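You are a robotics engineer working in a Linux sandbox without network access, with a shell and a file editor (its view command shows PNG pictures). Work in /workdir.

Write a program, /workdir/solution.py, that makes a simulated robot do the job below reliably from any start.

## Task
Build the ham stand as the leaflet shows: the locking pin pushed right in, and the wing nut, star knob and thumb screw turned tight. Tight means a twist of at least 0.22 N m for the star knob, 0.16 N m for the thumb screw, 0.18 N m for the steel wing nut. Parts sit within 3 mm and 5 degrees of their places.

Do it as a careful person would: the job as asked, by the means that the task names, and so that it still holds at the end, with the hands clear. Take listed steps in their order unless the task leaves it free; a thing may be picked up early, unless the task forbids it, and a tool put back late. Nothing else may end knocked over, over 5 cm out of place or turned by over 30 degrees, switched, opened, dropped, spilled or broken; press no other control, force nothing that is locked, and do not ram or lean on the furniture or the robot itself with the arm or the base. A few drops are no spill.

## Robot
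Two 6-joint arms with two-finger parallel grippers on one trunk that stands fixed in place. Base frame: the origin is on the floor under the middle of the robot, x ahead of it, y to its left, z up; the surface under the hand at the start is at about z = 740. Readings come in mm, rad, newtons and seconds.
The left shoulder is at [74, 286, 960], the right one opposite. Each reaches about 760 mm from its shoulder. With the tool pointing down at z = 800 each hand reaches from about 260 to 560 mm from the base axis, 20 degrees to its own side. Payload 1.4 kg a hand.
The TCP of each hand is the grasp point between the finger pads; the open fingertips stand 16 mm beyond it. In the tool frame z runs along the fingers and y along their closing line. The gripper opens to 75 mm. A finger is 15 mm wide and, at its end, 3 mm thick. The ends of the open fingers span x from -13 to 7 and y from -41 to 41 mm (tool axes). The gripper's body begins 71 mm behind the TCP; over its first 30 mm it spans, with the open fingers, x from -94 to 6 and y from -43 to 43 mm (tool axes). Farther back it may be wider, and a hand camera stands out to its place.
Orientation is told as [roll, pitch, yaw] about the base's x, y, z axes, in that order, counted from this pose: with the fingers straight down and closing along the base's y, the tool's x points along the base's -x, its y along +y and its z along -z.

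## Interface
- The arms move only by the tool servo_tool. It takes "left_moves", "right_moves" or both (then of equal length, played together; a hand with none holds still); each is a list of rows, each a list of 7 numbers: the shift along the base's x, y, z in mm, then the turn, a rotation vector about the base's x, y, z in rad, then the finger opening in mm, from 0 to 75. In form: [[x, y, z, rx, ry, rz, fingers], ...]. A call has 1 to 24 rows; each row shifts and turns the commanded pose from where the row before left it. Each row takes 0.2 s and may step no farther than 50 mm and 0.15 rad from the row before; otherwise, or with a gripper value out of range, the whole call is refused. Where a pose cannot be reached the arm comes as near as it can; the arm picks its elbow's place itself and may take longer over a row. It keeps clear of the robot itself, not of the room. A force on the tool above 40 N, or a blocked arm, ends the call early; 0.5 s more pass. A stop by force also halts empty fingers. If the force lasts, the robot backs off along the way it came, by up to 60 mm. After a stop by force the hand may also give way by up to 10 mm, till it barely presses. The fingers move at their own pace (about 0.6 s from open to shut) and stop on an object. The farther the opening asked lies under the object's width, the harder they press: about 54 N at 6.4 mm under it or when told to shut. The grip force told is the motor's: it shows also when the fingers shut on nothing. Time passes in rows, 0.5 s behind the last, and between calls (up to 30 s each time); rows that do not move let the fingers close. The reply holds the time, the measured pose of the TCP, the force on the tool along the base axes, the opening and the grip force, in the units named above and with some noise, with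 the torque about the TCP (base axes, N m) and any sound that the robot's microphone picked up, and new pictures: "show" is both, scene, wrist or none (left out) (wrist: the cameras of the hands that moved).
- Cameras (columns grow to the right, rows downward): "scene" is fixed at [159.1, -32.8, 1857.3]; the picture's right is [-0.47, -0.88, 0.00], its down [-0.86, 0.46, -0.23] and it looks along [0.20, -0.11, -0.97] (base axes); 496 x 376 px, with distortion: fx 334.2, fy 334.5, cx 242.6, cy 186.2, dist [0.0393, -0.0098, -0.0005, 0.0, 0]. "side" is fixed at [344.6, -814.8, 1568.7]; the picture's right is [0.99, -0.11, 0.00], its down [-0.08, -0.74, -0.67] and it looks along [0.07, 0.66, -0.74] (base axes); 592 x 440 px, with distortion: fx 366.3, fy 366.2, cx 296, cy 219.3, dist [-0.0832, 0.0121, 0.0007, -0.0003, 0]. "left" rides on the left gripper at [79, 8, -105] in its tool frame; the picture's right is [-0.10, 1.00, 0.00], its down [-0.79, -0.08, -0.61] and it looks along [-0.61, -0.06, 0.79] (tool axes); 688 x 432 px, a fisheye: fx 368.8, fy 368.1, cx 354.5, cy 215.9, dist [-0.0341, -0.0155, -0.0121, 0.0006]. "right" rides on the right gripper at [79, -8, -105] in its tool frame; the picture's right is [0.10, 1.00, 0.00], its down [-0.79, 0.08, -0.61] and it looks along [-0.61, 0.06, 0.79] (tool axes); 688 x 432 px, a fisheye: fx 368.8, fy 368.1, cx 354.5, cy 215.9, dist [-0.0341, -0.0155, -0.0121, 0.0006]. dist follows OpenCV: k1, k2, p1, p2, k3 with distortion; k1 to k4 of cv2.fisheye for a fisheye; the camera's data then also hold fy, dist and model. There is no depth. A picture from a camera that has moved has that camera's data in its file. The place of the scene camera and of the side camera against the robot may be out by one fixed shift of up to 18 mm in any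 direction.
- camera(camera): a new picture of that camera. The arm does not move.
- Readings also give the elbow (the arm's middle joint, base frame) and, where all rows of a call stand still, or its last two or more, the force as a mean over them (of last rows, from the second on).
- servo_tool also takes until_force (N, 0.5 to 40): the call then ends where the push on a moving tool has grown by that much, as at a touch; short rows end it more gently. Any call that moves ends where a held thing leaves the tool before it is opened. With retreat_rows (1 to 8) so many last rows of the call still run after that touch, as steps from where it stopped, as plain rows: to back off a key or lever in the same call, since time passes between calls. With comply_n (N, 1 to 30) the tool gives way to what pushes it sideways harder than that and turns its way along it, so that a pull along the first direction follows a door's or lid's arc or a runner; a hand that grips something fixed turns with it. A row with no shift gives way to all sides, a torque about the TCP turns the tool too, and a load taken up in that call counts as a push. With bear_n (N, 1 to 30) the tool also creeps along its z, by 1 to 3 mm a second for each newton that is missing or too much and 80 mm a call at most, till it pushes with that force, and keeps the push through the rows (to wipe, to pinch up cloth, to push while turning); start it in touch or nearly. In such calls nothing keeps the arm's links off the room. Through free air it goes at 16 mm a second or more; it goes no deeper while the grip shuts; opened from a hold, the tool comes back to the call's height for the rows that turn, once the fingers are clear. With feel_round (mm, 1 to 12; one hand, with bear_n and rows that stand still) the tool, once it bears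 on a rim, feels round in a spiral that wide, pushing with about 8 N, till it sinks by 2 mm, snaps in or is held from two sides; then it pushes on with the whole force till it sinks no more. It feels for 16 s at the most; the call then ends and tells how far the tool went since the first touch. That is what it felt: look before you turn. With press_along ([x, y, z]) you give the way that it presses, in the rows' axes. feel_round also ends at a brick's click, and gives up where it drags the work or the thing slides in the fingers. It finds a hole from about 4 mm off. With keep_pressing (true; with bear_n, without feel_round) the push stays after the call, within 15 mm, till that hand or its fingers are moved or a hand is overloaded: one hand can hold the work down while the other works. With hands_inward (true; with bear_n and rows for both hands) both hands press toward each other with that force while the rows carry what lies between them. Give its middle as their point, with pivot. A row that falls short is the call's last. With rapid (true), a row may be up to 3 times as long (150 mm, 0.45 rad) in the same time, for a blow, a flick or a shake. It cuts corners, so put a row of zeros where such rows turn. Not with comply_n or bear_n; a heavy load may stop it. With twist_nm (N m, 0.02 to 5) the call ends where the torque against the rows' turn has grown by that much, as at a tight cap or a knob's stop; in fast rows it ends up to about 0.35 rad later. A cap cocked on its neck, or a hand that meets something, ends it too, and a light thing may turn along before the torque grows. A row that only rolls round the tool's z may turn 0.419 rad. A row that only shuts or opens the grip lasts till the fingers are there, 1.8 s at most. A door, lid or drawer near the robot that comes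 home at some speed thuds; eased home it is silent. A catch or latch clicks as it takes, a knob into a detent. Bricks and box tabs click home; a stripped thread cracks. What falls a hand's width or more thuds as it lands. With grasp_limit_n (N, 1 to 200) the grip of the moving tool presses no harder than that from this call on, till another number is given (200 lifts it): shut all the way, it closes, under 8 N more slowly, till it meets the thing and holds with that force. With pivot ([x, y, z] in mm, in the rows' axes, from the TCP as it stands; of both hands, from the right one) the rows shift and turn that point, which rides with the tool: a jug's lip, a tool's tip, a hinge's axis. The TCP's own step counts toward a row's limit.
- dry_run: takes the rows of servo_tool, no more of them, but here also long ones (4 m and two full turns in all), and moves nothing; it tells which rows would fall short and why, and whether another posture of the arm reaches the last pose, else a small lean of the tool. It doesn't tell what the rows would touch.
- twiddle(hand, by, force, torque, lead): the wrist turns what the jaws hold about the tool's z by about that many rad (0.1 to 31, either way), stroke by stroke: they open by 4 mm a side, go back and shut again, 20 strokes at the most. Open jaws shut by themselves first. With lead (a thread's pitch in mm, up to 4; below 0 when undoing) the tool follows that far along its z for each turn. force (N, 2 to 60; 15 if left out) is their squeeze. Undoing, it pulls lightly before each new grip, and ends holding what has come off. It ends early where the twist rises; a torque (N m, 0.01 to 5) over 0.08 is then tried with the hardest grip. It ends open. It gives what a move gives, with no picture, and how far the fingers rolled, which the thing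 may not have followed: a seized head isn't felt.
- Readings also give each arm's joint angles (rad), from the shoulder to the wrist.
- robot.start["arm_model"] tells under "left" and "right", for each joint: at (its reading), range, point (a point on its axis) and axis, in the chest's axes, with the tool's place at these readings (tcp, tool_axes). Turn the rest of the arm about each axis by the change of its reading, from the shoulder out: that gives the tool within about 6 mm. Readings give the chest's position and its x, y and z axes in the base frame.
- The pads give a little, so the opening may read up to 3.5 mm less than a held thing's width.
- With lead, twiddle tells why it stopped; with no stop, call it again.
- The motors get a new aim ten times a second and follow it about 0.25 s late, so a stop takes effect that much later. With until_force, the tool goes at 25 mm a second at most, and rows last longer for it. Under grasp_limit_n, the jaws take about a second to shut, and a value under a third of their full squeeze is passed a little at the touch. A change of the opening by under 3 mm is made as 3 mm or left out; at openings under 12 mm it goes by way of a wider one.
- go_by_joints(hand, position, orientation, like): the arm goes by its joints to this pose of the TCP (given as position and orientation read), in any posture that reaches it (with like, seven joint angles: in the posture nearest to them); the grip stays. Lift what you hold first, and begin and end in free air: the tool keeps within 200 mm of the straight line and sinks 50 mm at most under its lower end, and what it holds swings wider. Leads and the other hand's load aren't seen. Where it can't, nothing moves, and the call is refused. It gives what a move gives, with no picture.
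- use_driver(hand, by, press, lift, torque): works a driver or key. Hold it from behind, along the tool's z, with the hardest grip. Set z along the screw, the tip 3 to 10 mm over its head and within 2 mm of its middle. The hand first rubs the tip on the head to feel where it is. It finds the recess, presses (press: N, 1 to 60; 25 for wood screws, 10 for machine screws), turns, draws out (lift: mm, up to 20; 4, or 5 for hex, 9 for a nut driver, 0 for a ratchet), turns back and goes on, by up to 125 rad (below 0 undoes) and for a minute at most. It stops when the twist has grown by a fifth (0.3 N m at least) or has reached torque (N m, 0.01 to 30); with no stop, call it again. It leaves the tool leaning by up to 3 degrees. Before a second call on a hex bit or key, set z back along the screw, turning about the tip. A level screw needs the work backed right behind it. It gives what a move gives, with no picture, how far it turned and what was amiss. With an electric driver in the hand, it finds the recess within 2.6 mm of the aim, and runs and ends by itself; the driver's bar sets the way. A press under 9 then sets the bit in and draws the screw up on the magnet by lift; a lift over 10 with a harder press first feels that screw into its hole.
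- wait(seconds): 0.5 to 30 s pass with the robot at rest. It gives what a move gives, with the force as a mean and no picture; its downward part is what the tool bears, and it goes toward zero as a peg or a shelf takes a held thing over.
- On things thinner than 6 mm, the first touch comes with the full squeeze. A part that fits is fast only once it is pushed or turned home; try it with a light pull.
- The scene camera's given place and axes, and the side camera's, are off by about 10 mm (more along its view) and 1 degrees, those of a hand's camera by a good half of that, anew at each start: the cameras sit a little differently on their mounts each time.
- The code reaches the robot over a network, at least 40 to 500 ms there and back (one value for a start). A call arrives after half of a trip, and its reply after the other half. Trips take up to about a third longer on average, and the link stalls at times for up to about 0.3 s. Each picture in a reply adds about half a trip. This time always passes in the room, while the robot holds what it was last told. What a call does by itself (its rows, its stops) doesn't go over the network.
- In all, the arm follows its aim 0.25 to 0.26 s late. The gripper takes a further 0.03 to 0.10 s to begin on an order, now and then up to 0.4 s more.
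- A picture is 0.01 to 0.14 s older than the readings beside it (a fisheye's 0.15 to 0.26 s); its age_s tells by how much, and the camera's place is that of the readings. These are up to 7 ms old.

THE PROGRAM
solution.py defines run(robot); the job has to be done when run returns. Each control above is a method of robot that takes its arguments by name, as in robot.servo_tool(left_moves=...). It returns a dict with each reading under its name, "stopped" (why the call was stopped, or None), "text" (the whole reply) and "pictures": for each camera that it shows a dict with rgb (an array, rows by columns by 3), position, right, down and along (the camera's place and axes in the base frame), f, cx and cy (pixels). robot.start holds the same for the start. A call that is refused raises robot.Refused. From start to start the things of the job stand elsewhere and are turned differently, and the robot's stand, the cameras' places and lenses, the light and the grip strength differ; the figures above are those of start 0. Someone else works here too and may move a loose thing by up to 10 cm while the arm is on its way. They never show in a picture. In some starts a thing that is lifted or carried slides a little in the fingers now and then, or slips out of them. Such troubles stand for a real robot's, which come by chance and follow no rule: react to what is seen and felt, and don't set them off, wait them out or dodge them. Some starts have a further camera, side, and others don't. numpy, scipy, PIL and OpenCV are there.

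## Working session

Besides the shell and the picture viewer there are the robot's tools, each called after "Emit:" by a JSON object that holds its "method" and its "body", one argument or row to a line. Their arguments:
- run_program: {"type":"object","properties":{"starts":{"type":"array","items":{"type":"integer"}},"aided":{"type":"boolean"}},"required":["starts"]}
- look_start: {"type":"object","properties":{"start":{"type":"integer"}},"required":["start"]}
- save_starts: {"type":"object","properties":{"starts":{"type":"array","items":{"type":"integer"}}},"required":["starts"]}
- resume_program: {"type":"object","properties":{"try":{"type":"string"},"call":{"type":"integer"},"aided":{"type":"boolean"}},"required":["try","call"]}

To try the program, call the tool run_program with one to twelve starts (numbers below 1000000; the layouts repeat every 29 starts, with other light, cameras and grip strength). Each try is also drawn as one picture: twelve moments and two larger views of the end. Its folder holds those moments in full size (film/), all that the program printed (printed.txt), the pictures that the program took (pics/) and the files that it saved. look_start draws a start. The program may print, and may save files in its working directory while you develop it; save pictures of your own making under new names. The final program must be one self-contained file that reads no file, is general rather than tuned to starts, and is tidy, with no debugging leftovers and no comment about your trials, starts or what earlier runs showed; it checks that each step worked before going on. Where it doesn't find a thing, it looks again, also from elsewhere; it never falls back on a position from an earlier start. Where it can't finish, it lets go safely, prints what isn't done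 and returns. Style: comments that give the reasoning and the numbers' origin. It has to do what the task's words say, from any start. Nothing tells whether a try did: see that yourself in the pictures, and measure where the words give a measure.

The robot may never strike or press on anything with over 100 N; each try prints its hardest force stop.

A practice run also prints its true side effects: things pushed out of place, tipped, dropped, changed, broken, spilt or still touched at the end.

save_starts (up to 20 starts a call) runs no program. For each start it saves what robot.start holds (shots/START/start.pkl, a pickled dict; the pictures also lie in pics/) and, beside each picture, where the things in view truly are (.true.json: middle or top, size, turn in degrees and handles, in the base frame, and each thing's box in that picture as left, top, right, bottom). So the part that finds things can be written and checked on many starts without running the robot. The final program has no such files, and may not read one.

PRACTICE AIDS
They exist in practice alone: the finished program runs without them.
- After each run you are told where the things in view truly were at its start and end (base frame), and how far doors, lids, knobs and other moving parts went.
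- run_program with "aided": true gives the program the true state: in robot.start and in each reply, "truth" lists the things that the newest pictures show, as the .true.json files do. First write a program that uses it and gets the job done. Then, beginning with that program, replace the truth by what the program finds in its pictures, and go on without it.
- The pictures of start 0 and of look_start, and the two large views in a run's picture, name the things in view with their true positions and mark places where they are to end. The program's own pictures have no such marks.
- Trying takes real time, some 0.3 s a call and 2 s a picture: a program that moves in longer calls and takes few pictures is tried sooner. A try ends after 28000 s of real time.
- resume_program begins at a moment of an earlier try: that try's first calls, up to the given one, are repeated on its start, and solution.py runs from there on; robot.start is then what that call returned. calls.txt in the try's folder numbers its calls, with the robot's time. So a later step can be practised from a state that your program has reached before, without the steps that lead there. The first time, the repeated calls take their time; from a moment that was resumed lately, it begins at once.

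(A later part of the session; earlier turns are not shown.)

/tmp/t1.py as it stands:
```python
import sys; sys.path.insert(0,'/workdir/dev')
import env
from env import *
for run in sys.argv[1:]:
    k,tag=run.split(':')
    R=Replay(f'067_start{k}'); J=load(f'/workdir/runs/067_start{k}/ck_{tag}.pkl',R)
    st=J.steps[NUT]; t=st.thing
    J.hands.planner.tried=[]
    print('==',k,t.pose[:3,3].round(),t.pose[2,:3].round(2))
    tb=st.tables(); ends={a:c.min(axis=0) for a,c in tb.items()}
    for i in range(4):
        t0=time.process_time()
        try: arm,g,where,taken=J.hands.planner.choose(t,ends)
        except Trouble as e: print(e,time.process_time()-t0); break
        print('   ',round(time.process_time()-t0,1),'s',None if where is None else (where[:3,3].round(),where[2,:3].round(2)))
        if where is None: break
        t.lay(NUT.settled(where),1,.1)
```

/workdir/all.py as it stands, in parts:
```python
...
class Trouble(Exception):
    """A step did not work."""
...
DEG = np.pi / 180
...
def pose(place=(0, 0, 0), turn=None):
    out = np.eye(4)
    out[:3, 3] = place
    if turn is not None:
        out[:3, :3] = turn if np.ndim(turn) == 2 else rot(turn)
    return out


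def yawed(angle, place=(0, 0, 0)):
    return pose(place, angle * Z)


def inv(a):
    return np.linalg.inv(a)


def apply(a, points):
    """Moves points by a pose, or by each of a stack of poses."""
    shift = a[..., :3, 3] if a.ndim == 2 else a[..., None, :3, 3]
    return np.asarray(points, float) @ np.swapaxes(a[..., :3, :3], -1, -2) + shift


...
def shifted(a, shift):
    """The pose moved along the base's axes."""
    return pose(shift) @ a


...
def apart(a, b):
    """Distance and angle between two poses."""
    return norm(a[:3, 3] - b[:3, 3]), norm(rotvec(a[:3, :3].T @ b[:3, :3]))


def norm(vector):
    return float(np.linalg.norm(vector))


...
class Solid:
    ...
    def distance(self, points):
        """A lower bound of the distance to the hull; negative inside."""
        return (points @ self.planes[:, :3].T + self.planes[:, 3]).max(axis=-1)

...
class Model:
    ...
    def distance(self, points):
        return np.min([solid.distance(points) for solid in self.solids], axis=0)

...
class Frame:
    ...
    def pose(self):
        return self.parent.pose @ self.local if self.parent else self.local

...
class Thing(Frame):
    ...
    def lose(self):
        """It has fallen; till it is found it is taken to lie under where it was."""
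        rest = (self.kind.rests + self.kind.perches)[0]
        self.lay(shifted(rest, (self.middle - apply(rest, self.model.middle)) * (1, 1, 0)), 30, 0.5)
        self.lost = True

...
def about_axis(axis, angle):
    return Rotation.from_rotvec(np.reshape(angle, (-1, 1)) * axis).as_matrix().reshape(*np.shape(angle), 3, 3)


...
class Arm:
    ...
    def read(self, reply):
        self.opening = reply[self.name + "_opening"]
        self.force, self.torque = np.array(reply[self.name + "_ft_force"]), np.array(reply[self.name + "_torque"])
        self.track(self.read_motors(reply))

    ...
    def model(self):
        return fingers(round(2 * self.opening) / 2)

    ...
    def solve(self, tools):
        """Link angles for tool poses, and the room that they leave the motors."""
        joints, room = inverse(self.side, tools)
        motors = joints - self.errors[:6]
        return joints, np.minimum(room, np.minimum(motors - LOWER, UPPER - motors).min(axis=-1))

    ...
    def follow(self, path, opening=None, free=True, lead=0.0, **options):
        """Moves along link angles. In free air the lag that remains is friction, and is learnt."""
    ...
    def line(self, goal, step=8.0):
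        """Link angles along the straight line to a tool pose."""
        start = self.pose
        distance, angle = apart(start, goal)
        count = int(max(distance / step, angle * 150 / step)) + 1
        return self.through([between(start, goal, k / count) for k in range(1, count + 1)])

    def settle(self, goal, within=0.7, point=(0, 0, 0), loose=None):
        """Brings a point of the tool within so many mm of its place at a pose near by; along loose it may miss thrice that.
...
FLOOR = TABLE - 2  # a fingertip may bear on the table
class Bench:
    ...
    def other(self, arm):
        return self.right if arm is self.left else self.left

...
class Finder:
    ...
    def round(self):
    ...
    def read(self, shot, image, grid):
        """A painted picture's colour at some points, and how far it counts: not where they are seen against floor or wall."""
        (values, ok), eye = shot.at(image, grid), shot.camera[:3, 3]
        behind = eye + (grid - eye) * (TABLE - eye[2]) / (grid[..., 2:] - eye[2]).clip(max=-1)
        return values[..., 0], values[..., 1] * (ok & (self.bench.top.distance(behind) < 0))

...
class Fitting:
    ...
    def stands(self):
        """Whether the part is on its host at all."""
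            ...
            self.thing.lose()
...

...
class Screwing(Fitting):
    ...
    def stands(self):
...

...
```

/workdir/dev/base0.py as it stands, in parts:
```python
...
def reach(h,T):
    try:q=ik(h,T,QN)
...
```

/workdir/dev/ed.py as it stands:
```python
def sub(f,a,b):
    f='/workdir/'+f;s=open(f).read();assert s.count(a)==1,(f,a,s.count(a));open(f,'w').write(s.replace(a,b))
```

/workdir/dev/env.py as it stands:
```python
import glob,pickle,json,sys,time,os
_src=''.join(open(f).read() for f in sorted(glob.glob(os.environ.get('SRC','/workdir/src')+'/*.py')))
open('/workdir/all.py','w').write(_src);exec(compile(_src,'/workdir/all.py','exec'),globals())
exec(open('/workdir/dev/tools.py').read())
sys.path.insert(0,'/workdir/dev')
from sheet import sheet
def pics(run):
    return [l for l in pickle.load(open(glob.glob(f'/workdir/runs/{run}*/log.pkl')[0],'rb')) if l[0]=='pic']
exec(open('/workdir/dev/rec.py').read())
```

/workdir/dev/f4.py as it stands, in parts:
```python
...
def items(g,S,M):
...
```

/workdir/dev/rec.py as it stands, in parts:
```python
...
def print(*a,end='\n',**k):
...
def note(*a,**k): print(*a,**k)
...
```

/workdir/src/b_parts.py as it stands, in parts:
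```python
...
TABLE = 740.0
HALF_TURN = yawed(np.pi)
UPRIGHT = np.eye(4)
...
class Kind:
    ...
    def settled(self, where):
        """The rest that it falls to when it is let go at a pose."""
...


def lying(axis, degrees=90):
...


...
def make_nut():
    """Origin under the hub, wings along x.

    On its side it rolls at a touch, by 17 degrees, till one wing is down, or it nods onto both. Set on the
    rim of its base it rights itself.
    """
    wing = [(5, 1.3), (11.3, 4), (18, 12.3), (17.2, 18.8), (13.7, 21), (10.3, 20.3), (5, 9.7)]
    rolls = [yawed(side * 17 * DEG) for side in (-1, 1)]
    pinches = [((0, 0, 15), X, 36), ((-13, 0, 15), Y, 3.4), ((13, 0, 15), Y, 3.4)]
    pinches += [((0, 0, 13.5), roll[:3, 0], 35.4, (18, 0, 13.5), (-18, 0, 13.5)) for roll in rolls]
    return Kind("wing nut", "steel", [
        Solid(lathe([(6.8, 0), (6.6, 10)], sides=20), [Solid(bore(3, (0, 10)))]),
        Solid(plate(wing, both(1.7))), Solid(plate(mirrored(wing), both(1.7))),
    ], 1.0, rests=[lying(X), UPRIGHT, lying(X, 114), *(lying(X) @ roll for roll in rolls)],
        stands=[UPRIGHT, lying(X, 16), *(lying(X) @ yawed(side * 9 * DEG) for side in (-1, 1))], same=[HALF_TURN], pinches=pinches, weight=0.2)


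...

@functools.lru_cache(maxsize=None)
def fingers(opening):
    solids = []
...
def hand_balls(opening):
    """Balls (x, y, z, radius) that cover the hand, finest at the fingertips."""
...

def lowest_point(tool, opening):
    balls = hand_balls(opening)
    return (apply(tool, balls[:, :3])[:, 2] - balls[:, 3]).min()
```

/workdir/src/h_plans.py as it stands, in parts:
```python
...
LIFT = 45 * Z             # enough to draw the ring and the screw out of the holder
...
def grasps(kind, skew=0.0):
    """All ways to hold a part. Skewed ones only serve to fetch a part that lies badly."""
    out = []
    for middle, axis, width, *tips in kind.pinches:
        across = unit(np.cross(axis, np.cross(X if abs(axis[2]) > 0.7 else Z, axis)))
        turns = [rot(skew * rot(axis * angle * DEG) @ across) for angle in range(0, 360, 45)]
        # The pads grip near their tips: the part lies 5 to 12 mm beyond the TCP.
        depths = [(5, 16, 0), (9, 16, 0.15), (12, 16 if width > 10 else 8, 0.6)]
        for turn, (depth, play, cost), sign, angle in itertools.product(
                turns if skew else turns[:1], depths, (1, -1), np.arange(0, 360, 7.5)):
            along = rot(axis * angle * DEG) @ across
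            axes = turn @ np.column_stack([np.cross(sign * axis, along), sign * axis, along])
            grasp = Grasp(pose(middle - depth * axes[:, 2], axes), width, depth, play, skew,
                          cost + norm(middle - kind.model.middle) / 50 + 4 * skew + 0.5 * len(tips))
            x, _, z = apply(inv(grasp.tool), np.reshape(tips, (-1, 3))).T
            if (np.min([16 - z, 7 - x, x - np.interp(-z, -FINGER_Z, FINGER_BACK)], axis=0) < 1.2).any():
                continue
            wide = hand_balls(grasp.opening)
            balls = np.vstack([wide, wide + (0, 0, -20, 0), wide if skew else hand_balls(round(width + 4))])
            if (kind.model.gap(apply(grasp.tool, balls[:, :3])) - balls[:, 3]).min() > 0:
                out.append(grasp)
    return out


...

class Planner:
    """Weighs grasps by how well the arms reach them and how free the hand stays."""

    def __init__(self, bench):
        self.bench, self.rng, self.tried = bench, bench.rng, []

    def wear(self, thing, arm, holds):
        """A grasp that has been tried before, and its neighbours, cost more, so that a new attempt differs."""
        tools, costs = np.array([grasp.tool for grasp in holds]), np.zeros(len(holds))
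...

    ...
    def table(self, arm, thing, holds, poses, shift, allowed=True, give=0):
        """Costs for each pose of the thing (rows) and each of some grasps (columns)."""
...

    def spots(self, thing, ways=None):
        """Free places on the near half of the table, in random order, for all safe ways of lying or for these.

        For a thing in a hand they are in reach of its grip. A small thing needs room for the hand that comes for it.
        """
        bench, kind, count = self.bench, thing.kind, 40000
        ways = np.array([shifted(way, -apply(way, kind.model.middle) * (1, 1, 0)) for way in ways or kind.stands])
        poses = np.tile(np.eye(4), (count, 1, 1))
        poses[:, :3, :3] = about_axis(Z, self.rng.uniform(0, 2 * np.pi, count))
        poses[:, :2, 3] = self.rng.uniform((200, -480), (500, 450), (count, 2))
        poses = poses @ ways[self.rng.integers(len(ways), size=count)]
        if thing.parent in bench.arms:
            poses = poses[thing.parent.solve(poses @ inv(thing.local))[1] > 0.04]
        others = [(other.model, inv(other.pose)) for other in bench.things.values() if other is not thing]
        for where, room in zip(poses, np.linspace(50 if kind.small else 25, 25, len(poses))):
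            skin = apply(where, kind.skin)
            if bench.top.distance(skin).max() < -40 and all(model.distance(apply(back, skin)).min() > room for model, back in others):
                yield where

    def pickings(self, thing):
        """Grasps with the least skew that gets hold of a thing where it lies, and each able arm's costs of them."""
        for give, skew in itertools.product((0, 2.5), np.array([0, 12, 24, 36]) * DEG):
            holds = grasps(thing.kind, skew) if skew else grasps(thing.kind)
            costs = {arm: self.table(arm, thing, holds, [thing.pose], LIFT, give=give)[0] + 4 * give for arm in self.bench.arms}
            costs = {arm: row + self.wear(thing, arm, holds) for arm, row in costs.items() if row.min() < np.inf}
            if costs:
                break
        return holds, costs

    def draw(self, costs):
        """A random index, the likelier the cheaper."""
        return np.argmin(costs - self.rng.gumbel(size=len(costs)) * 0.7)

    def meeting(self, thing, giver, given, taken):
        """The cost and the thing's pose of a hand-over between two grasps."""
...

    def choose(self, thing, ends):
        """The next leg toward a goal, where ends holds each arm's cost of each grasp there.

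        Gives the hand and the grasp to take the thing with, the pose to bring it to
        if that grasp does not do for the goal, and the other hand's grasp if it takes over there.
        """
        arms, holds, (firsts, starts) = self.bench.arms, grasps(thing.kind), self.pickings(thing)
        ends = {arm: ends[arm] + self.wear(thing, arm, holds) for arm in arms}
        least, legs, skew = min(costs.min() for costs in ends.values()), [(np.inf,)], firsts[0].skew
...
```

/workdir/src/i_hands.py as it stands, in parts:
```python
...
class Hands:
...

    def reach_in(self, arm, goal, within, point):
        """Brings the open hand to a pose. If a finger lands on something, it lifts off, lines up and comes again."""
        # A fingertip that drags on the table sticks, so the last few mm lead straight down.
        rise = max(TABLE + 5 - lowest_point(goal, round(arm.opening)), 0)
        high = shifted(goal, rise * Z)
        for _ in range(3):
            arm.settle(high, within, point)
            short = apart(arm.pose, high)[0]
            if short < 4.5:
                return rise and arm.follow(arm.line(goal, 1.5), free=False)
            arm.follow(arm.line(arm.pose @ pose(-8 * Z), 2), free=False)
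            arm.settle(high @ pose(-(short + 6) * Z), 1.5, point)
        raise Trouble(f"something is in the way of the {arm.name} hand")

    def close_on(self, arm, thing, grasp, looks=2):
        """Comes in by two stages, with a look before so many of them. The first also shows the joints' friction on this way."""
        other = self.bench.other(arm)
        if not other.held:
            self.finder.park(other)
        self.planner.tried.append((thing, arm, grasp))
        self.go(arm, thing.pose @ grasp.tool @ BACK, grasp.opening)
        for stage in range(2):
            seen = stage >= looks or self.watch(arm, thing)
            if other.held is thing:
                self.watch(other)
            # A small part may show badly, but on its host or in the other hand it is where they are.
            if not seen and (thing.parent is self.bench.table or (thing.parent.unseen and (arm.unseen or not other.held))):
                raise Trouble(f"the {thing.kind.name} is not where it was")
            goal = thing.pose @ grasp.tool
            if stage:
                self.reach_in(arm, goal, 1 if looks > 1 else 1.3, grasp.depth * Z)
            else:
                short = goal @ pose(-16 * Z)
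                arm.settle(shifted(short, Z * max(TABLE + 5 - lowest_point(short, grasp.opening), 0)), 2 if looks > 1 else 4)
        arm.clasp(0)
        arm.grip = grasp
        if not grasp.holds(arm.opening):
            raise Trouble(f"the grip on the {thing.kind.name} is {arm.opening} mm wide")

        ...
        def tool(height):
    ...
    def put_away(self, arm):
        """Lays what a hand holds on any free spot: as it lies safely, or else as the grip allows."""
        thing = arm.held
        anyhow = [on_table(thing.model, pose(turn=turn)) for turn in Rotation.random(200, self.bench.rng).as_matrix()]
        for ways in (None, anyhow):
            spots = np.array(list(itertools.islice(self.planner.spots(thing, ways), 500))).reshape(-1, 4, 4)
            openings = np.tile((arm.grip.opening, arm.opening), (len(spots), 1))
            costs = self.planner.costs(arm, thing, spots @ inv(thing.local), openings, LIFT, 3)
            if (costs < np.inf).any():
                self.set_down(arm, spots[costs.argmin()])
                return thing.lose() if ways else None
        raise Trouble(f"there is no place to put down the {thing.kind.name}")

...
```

```bash
cd /workdir; export OMP_NUM_THREADS=1; cat > /tmp/e1.py <<'EOF'
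import sys,re; sys.path.insert(0,'/workdir/dev')
from ed import sub
s=open('src/h_plans.py').read()
a=s.index('@functools.lru_cache(maxsize=None)\ndef regrips'); b=s.index('class Planner:')
s=s[:a]+'''def over_table(holds, where):
    """Which of some grasps keep the open hand over the table while the part is at a pose."""
    return np.array([hand_heights(where @ grasp.tool, grasp.opening).min() > FLOOR + 0.9 for grasp in holds])


'''+s[b:]
a=s.index('    def spots('); b=s.index('    def pickings')
s=s[:a]+'''    def spots(self, thing, ways, arm, tool, count):
        """Free places on the near half of the table for some ways of lying, in random order, out of so many tried.

        They are in an arm's reach with the tool at its pose on the thing. A small thing needs room for the hand that comes for it.
        """
        bench, kind = self.bench, thing.kind
        ways = np.array([shifted(way, -apply(way, kind.model.middle) * (1, 1, 0)) for way in ways])
        poses = np.tile(np.eye(4), (count, 1, 1))
        poses[:, :3, :3] = about_axis(Z, self.rng.uniform(0, 2 * np.pi, count))
        poses[:, :2, 3] = self.rng.uniform((200, -480), (500, 450), (count, 2))
        poses = poses @ ways[self.rng.integers(len(ways), size=count)]
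        poses = poses[arm.solve(poses @ tool)[1] > 0.04]
        others = [(other.model, inv(other.pose)) for other in bench.things.values() if other is not thing]
        for where, room in zip(poses, np.linspace(50 if kind.small else 25, 25, len(poses))):
            skin = apply(where, kind.skin)
            if bench.top.distance(skin).max() < -40 and all(model.distance(apply(back, skin)).min() > room for model, back in others):
                yield where

'''+s[b:]
sub_=lambda a,b: s.replace(a,b) if s.count(a)==1 else 1/0
s=sub_('''    def draw(self, costs):
        """A random index, the likelier the cheaper."""
        return np.argmin(costs - self.rng.gumbel(size=len(costs)) * 0.7)
''','''    def draw(self, costs, spread=0.7):
        """A random index, the likelier the cheaper."""
        return np.argmin(costs - spread * self.rng.gumbel(size=costs.shape))
''')
a=s.index('    def choose(')
s=s[:a]+'''    def by_hand(self, thing, arm, starts, ends):
        """A random leg that ends in the other hand: (cost, arm, its grasp, the thing's pose, the other hand's grasp)."""
        holds = grasps(thing.kind)
        for _ in range(30 if ends.min() < np.inf else 0):
            i, j = self.draw(starts), self.draw(ends)
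            if holds[i].room(holds[j]) > 6 and holds[j].room(holds[i]) > 6:
                cost, where = self.meeting(thing, arm, holds[i], holds[j])
                return 3.5 + (starts[i] + cost + ends[j]) / 2, arm, holds[i], where, holds[j]
        return (np.inf,)

    def by_table(self, thing, arm, firsts, starts, ends, stand, tool):
        """A random leg that ends on the table, where the thing stands in a given way and a given grip of it is in reach."""
        for spot in itertools.islice(self.spots(thing, [stand], arm, tool, 2000), 1):
            total = starts + self.table(arm, thing, firsts, [spot], LIFT, starts < np.inf, 1)[0]
            if total.min() < np.inf:
                rest = min((costs + self.table(hand, thing, grasps(thing.kind), [thing.kind.settled(spot)], LIFT, costs < np.inf)[0]).min()
                           for hand, costs in ends.items())
                # If no grip leads on from there, the part is at least brought within good reach.
                rest = min(rest, 22 + norm(spot[:2, 3] - (330, 0)) / 100)
                return 3 + (total.min() + rest) / 2, arm, firsts[total.argmin()], spot, None
        return (np.inf,)

    def choose(self, thing, ends):
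        """The next leg toward a goal, where ends holds each arm's cost of each grasp there.

        Gives the hand and the grasp to take the thing with, the pose to bring it to
        if that grasp does not do for the goal, and the other hand's grasp if it takes over there.
        """
        kind, holds, (firsts, starts) = thing.kind, grasps(thing.kind), self.pickings(thing)
        ends = {arm: costs + self.wear(thing, arm, holds) for arm, costs in ends.items()}
        least, legs, skew = min(costs.min() for costs in ends.values()), [(np.inf,)], firsts[0].skew
        ends = {arm: costs - least for arm, costs in ends.items()}
        for arm in () if skew else starts:
            total = starts[arm] + ends[arm] - self.wear(thing, arm, holds)
            legs.append((total.min(), arm, holds[total.argmin()], None, None))
        # The more grasps lead on from a way of lying, the likelier it is that one of them will be in reach.
        shares = np.exp(-np.minimum(*ends.values()))
        hopes = [-np.log(np.mean(shares * over_table(holds, kind.settled(stand))) + 1e-6) for stand in kind.stands]
        again, puts = (np.array([hope + 20 * ~over_table(some, stand) for hope, stand in zip(hopes, kind.stands)]) for some in (holds, firsts))
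        onward = {arm: np.minimum(costs, 3 + again.min(axis=0)) for arm, costs in ends.items()}
        if skew:  # such a grip is too loose to turn the part over
            puts += [[20 * (stand[2, :3] @ thing.pose[2, :3] < 0.9)] for stand in kind.stands]
        for count in range(150):
            # A second grip costs 3; the longer the search, the less it asks.
            if min(leg[0] for leg in legs) < 3.5 + count / 15:
                break
            for arm, costs in starts.items():
                way, index = divmod(self.draw(costs + puts, 0.7 + count / 40), len(firsts))
                legs.append(self.by_table(thing, arm, firsts, costs, onward, kind.stands[way], firsts[index].tool))
                if not skew:
                    legs.append(self.by_hand(thing, arm, costs, ends[self.bench.other(arm)]))
        best = min(legs, key=lambda leg: leg[0])
        if best[0] == np.inf:
            raise Trouble(f"no hand can take the {thing.kind.name}")
        note('leg', thing.kind.name, round(best[0], 1), best[1].name, 'w', best[2].width, 'skew', round(best[2].skew, 2), 'direct' if best[3] is None else 'handover' if best[4] else 'spot', *([] if best[3] is None or best[4] else best[3][2, :3].round(1)))
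        return best[1:]
'''
s=sub_('''        depths = [(5, 16, 0), (9, 16, 0.15), (12, 16 if width > 10 else 8, 0.6)]
''','''        depths = [(5, 16, 0), (9, 16, 0.15), (10 if tips else 12, 16 if width > 10 else 8, 0.6)]
''')
s=sub_('axis=0) < 1.2).any():','axis=0) < 0.7).any():')
open('src/h_plans.py','w').write(s)
sub('src/b_parts.py','''def lowest_point(tool, opening):
    balls = hand_balls(opening)
    return (apply(tool, balls[:, :3])[:, 2] - balls[:, 3]).min()
''','''def hand_heights(tool, opening):
    """The lowest z of each of these balls; the first 24 make the fingertips."""
    return hand_balls(opening) @ (*tool[2, :3], -1) + tool[2, 3]
''')
sub('src/b_parts.py','''stands=[UPRIGHT, lying(X, 16), *(lying(X) @ yawed(side * 9 * DEG) for side in (-1, 1))], same=[HALF_TURN], pinches=pinches, weight=0.2)''',
'''stands=[UPRIGHT, lying(X, 12), lying(X, 23), lying(X), *(lying(X) @ roll for roll in rolls)],
        same=[HALF_TURN], pinches=pinches, weight=0.2)''')
sub('src/i_hands.py','''        rise = max(TABLE + 5 - lowest_point(goal, round(arm.opening)), 0)
        high = shifted(goal, rise * Z)
''','''        # Where a part lies so low that they are to be near the table, they feel for it.
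        gap = hand_heights(goal, round(arm.opening))[:24].min() - TABLE
        high = self.raised(goal, round(arm.opening))
        low = shifted(goal, -Z * (gap + 2.5) * (gap < 1.5))
''')
sub('src/i_hands.py','''                return rise and arm.follow(arm.line(goal, 1.5), free=False)
''','''                return arm.follow(arm.line(low, 1.5), free=False) if apart(high, low)[0] > 1 else None
''')
sub('src/i_hands.py','''                short = goal @ pose(-16 * Z)
                arm.settle(shifted(short, Z * max(TABLE + 5 - lowest_point(short, grasp.opening), 0)), 2 if looks > 1 else 4)
''','''                arm.settle(self.raised(goal @ pose(-16 * Z), grasp.opening), 2 if looks > 1 else 4)
''')
sub('src/i_hands.py','''    def reach_in(''','''    def raised(self, tool, opening):
        """A tool pose, raised till the hand is 5 mm over the table."""
        return shifted(tool, Z * max(TABLE + 5 - hand_heights(tool, opening).min(), 0))

    def reach_in(''')
sub('src/i_hands.py','''        for ways in (None, anyhow):
            spots = np.array(list(itertools.islice(self.planner.spots(thing, ways), 500))).reshape(-1, 4, 4)
''','''        for ways in (thing.kind.stands, anyhow):
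            spots = self.planner.spots(thing, ways, arm, inv(thing.local), 40000)
            spots = np.array(list(itertools.islice(spots, 500))).reshape(-1, 4, 4)
''')
sub('src/i_hands.py','return thing.lose() if ways else None','return thing.lose() if ways is anyhow else None')
EOF
python /tmp/e1.py; sed -i "s/f'067_start{k}'/k/; s#runs/067_start{k}#runs/{k}#" /tmp/t1.py; python - <<'EOF'
import sys; sys.path.insert(0,'/workdir/dev')
from env import *
b=hand_balls(50);print(b[:30,[0,2]].round().tolist())
EOF
timeout 500 python /tmp/t1.py 068_start111:trouble0 068_start111:trouble1 068_start111:trouble2 068_start111:begin1 068_start103:trouble1 067_start31:begin1 067_start37:trouble0 2>&1 | cut -c1-150; cat /tmp/s2.out | cut -c1-250
```

```text
[[-3.0, 16.0], [-3.0, 16.0], [-3.0, 16.0], [-3.0, 16.0], [0.0, 16.0], [0.0, 16.0], [0.0, 16.0], [0.0, 16.0], [4.0, 16.0], [4.0, 16.0], [4.0, 16.0], [4.0, 16.0], [7.0, 16.0], [7.0, 16.0], [7.0, 16.0], [7.0, 16.0], [-8.0, 12.0], [-8.0, 12.0], [-8.0, 12.0], [-8.0, 12.0], [-3.0, 12.0], [-3.0, 12.0], [-3.0, 12.0], [-3.0, 12.0], [2.0, 12.0], [2.0, 12.0], [2.0, 12.0], [2.0, 12.0], [7.0, 12.0], [7.0, 12.0]]
== 068_start111 [ 255. -132.  747.] [-0.28  0.96  0.  ]
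leg wing nut 4.7 right w 35.4 skew 0.0 spot 0.0 0.4 0.9
    5.3 s (array([290.,  99., 743.]), array([0.  , 0.39, 0.92]))
leg wing nut 0.3 right w 36 skew 0.0 direct
    0.7 s None
== 068_start111 [241. -91. 747.] [-0.31  0.95  0.01]
leg wing nut 4.6 right w 35.4 skew 0.0 spot 0.0 0.4 0.9
    4.2 s (array([338., 117., 743.]), array([0.  , 0.39, 0.92]))
leg wing nut 0.3 right w 36 skew 0.0 direct
    0.8 s None
== 068_start111 [323. 237. 747.] [-0.29  0.96 -0.  ]
leg wing nut 4.7 left w 35.4 skew 0.0 spot 0.0 0.2 1.0
    2.4 s (array([ 300., -150.,  741.]), array([0.  , 0.21, 0.98]))
leg wing nut 0.4 right w 36 skew 0.0 direct
    1.1 s None
== 068_start111 [263. -68. 747.] [0. 1. 0.]
leg wing nut 6.8 right w 36 skew 0.0 spot 0.0 1.0 0.0
    12.9 s (array([ 242., -318.,  747.]), array([0., 1., 0.]))
leg wing nut 3.9 right w 36 skew 0.0 spot 0.0 0.4 0.9
    3.1 s (array([259.,  38., 743.]), array([0.  , 0.39, 0.92]))
leg wing nut 0.3 right w 36 skew 0.0 direct
    0.7 s None
== 068_start103 [276. -64. 747.] [-0.27  0.96 -0.02]
leg wing nut 7.8 right w 35.4 skew 0.0 spot -0.3 1.0 0.0
    16.8 s (array([ 342., -398.,  747.]), array([-0.29,  0.96,  0.  ]))
leg wing nut 4.6 right w 35.4 skew 0.0 spot 0.0 0.4 0.9
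    3.8 s (array([285.,  98., 743.]), array([0.  , 0.39, 0.92]))
leg wing nut 0.3 left w 36 skew 0.0 direct
    1.3 s None
== 067_start31 [258. -32. 747.] [0. 1. 0.]
leg wing nut 6.7 right w 36 skew 0.0 spot 0.0 1.0 0.0
    8.6 s (array([ 322., -488.,  747.]), array([0., 1., 0.]))
leg wing nut 3.9 right w 36 skew 0.0 spot 0.0 0.4 0.9
    1.4 s (array([ 413., -470.,  743.]), array([0.  , 0.39, 0.92]))
leg wing nut 0.3 right w 36 skew 0.0 direct
    0.7 s None
== 067_start37 [305.  84. 747.] [0. 1. 0.]
leg wing nut 4.1 right w 36 skew 0.0 spot 0.0 0.4 0.9
    3.2 s (array([ 408., -460.,  743.]), array([0.  , 0.39, 0.92]))
leg wing nut 0.4 right w 36 skew 0.0 direct
    0.7 s None
0 25s [ 231.  515.    0. 2000.] ok 0.51 0.37 | ok 0.54 0.43 | ok 0.42 0.31 | ok 0.73 0.47 | ok 0.74 0.39
1 25s [ 323.  607.    0. 2000.] ok 0.50 0.39 | ok 0.71 0.39 | ok 0.39 0.28 | ok 0.68 0.47 | ok 0.77 0.36
2 24s [ 203.  564.    0. 2000.] ok 0.53 0.35 | ok 0.72 0.41 | ok 0.45 0.29 | ok 0.73 0.41 | ok 0.72 0.37
3 23s [ 197.  700.    0. 2000.] ok 0.55 0.34 | ok 0.61 0.46 | ok 0.46 0.26 | ok 0.70 0.48 | ok 0.73 0.39
4 24s [ 288.  561.    0. 2000.] ok 0.52 0.36 | ok 0.70 0.38 | upright dy -12 (0.35 0.19 8) (0.35 0.16 8) (0.33 0.09 9) (0.33 0.09 10) | ok 0.76 0.35 | ok 0.76 0.38
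5 20s [ 248.  653.    0. 2000.] ok 0.47 0.35 | ok 0.69 0.44 | ok 0.54 0.24 | ok 0.75 0.41 | ok 0.78 0.47
6 24s [ 179.  667.    0. 2000.] ok 0.50 0.40 | ok 0.76 0.42 | ok 0.37 0.19 | ok 0.69 0.40 | ok 0.77 0.35
7 22s [ 242.  702.    0. 2000.] ok 0.49 0.37 | ok 0.56 0.38 | ok 0.35 0.10 | ok 0.75 0.44 | ok 0.77 0.34
8 23s [ 192.  750.    0. 2000.] ok 0.53 0.39 | ok 0.58 0.43 | ok 0.41 0.31 | ok 0.70 0.29 | ok 0.56 0.41
9 23s [ 196.  604.    0. 2000.] ok 0.46 0.32 | ok 0.73 0.32 | ok 0.47 0.21 | ok 0.71 0.34 | ok 0.72 0.20
10 21s [ 296.  762.    0. 2000.] ok 0.48 0.34 | ok 0.53 0.33 | ok 0.33 0.30 | ok 0.75 0.50 | ok 0.74 0.34
11 19s [ 279.  659.    0. 2000.] ok 0.44 0.41 | ok 0.69 0.37 | ok 0.50 0.28 | ok 0.77 0.38 | ok 0.76 0.31
12 18s [ 190.  612.    0. 2000.] ok 0.48 0.37 | ok 0.61 0.36 | ok 0.57 0.25 | ok 0.68 0.45 | ok 0.77 0.37
13 23s [ 243.  615.    0. 2000.] ok 0.51 0.30 | ok 0.64 0.41 | ok 0.32 0.20 | ok 0.72 0.38 | ok 0.72 0.35
14 21s [ 287.  703.    0. 2000.] ok 0.47 0.37 | ok 0.63 0.45 | ok 0.49 0.35 | ok 0.71 0.47 | ok 0.74 0.44
15 22s [ 286.  561.    0. 2000.] ok 0.49 0.41 | ok 0.71 0.24 | ok 0.43 0.36 | ok 0.68 0.39 | ok 0.74 0.32
16 25s [ 230.  607.    0. 2000.] ok 0.50 0.38 | ok 0.75 0.39 | ok 0.54 0.30 | ok 0.71 0.42 | ok 0.73 0.25
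17 23s [ 239.  653.    0. 2000.] ok 0.51 0.41 | ok 0.62 0.43 | ok 0.47 0.30 | ok 0.72 0.42 | ok 0.78 0.33
18 25s [ 246.  758.    0. 2000.] ok 0.48 0.30 | ok 0.50 0.36 | ok 0.46 0.17 | ok 0.77 0.35 | ok 0.75 0.41
19 26s [ 146.  758.    0. 2000.] ok 0.51 0.32 | ok 0.71 0.43 | ok 0.38 0.25 | ok 0.68 0.29 | ok 0.57 0.39
20 26s [ 241.  658.    0. 2000.] ok 0.47 0.31 | ok 0.71 0.19 | ok 0.36 0.16 | ok 0.71 0.39 | ok 0.73 0.20
21 26s [ 226.  563.    0. 2000.] ok 0.51 0.41 | ok 0.68 0.42 | ok 0.36 0.32 | ok 0.70 0.43 | ok 0.72 0.36
```

```bash
cd /workdir; tail -12 /tmp/s2.out | cut -c1-200; ps aux | grep python | head; wc -l src/*.py; ls dev | tr '\n' ' '
```

```text
13 23s [ 243.  615.    0. 2000.] ok 0.51 0.30 | ok 0.64 0.41 | ok 0.32 0.20 | ok 0.72 0.38 | ok 0.72 0.35
14 21s [ 287.  703.    0. 2000.] ok 0.47 0.37 | ok 0.63 0.45 | ok 0.49 0.35 | ok 0.71 0.47 | ok 0.74 0.44
15 22s [ 286.  561.    0. 2000.] ok 0.49 0.41 | ok 0.71 0.24 | ok 0.43 0.36 | ok 0.68 0.39 | ok 0.74 0.32
16 25s [ 230.  607.    0. 2000.] ok 0.50 0.38 | ok 0.75 0.39 | ok 0.54 0.30 | ok 0.71 0.42 | ok 0.73 0.25
17 23s [ 239.  653.    0. 2000.] ok 0.51 0.41 | ok 0.62 0.43 | ok 0.47 0.30 | ok 0.72 0.42 | ok 0.78 0.33
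18 25s [ 246.  758.    0. 2000.] ok 0.48 0.30 | ok 0.50 0.36 | ok 0.46 0.17 | ok 0.77 0.35 | ok 0.75 0.41
19 26s [ 146.  758.    0. 2000.] ok 0.51 0.32 | ok 0.71 0.43 | ok 0.38 0.25 | ok 0.68 0.29 | ok 0.57 0.39
20 26s [ 241.  658.    0. 2000.] ok 0.47 0.31 | ok 0.71 0.19 | ok 0.36 0.16 | ok 0.71 0.39 | ok 0.73 0.20
21 26s [ 226.  563.    0. 2000.] ok 0.51 0.41 | ok 0.68 0.42 | ok 0.36 0.32 | ok 0.70 0.43 | ok 0.72 0.36
22 26s [ 242.  662.    0. 2000.] ok 0.52 0.38 | ok 0.72 0.43 | ok 0.28 0.36 | ok 0.72 0.45 | ok 0.75 0.47
23 25s [ 186.  606.    0. 2000.] ok 0.51 0.42 | ok 0.75 0.33 | ok 0.28 0.33 | ok 0.77 0.20 | ok 0.71 0.32
24 22s [ 192.  752.    0. 2000.] ok 0.53 0.37 | ok 0.71 0.44 | ok 0.48 0.22 | ok 0.77 0.40 | ok 0.50 0.39
agent    14949  0.0  0.0   4320  2640 ?        S    04:09   0:00 grep python
   262 src/a_geometry.py
   244 src/b_parts.py
   156 src/c_vision.py
   127 src/d_belief.py
   395 src/e_arm.py
   254 src/f_bench.py
   458 src/g_search.py
   214 src/h_plans.py
   147 src/i_hands.py
   354 src/j_fitting.py
   112 src/k_threads.py
    94 src/l_job.py
  2817 total
b1.py b2.py base0.py build.sh c1.pkl c1.py c2.py cache cache_old cal008.pkl cal009.pkl cfg.py ck.py ed.py env.py f1.py f2.py f3.py f4.py f5.py f6.py f7.py f8.py fake.py fr.py full.py g1.py g2.py g3.py h1.py k0.py k1.py k2.py k3.py k4.py k5.py l.sh looks m1.py m10.py m11.py m12.py m13.py m14.py m15.py m16.py m2.py m3.py m4.py m5.py m6.py m7.py m8.py m9.py mount008.pkl notes.py nut.py p1.py p2.py p3.py p4.py p5.py p6.py p7.py p8.py p9.py pfit.py plot.py pm.py q1.py q2.py q3.py q4.py r1.py r2.py r3.py r4.py r5.py r6.py rec.py s1.py s2.py s2.txt s2b.txt sheet.py show.py t1.py t10.py t11.py t12.py t13.py t2.py t3.py t4.py t5.py t6.py t7.py t8.py t9.py tools.py top.py w1.py w10.py w11.py w12.py w13.py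 w14.py w15.py w16.py w2.py w3.py w4.py w4a.txt w4b.txt w5.py w6.py w7.py w8.py w9.py x1.py x2.py y1.py y2.py y3.py y4.py y5.py y6.py y7.py y8.py y9.py z1.py 
```

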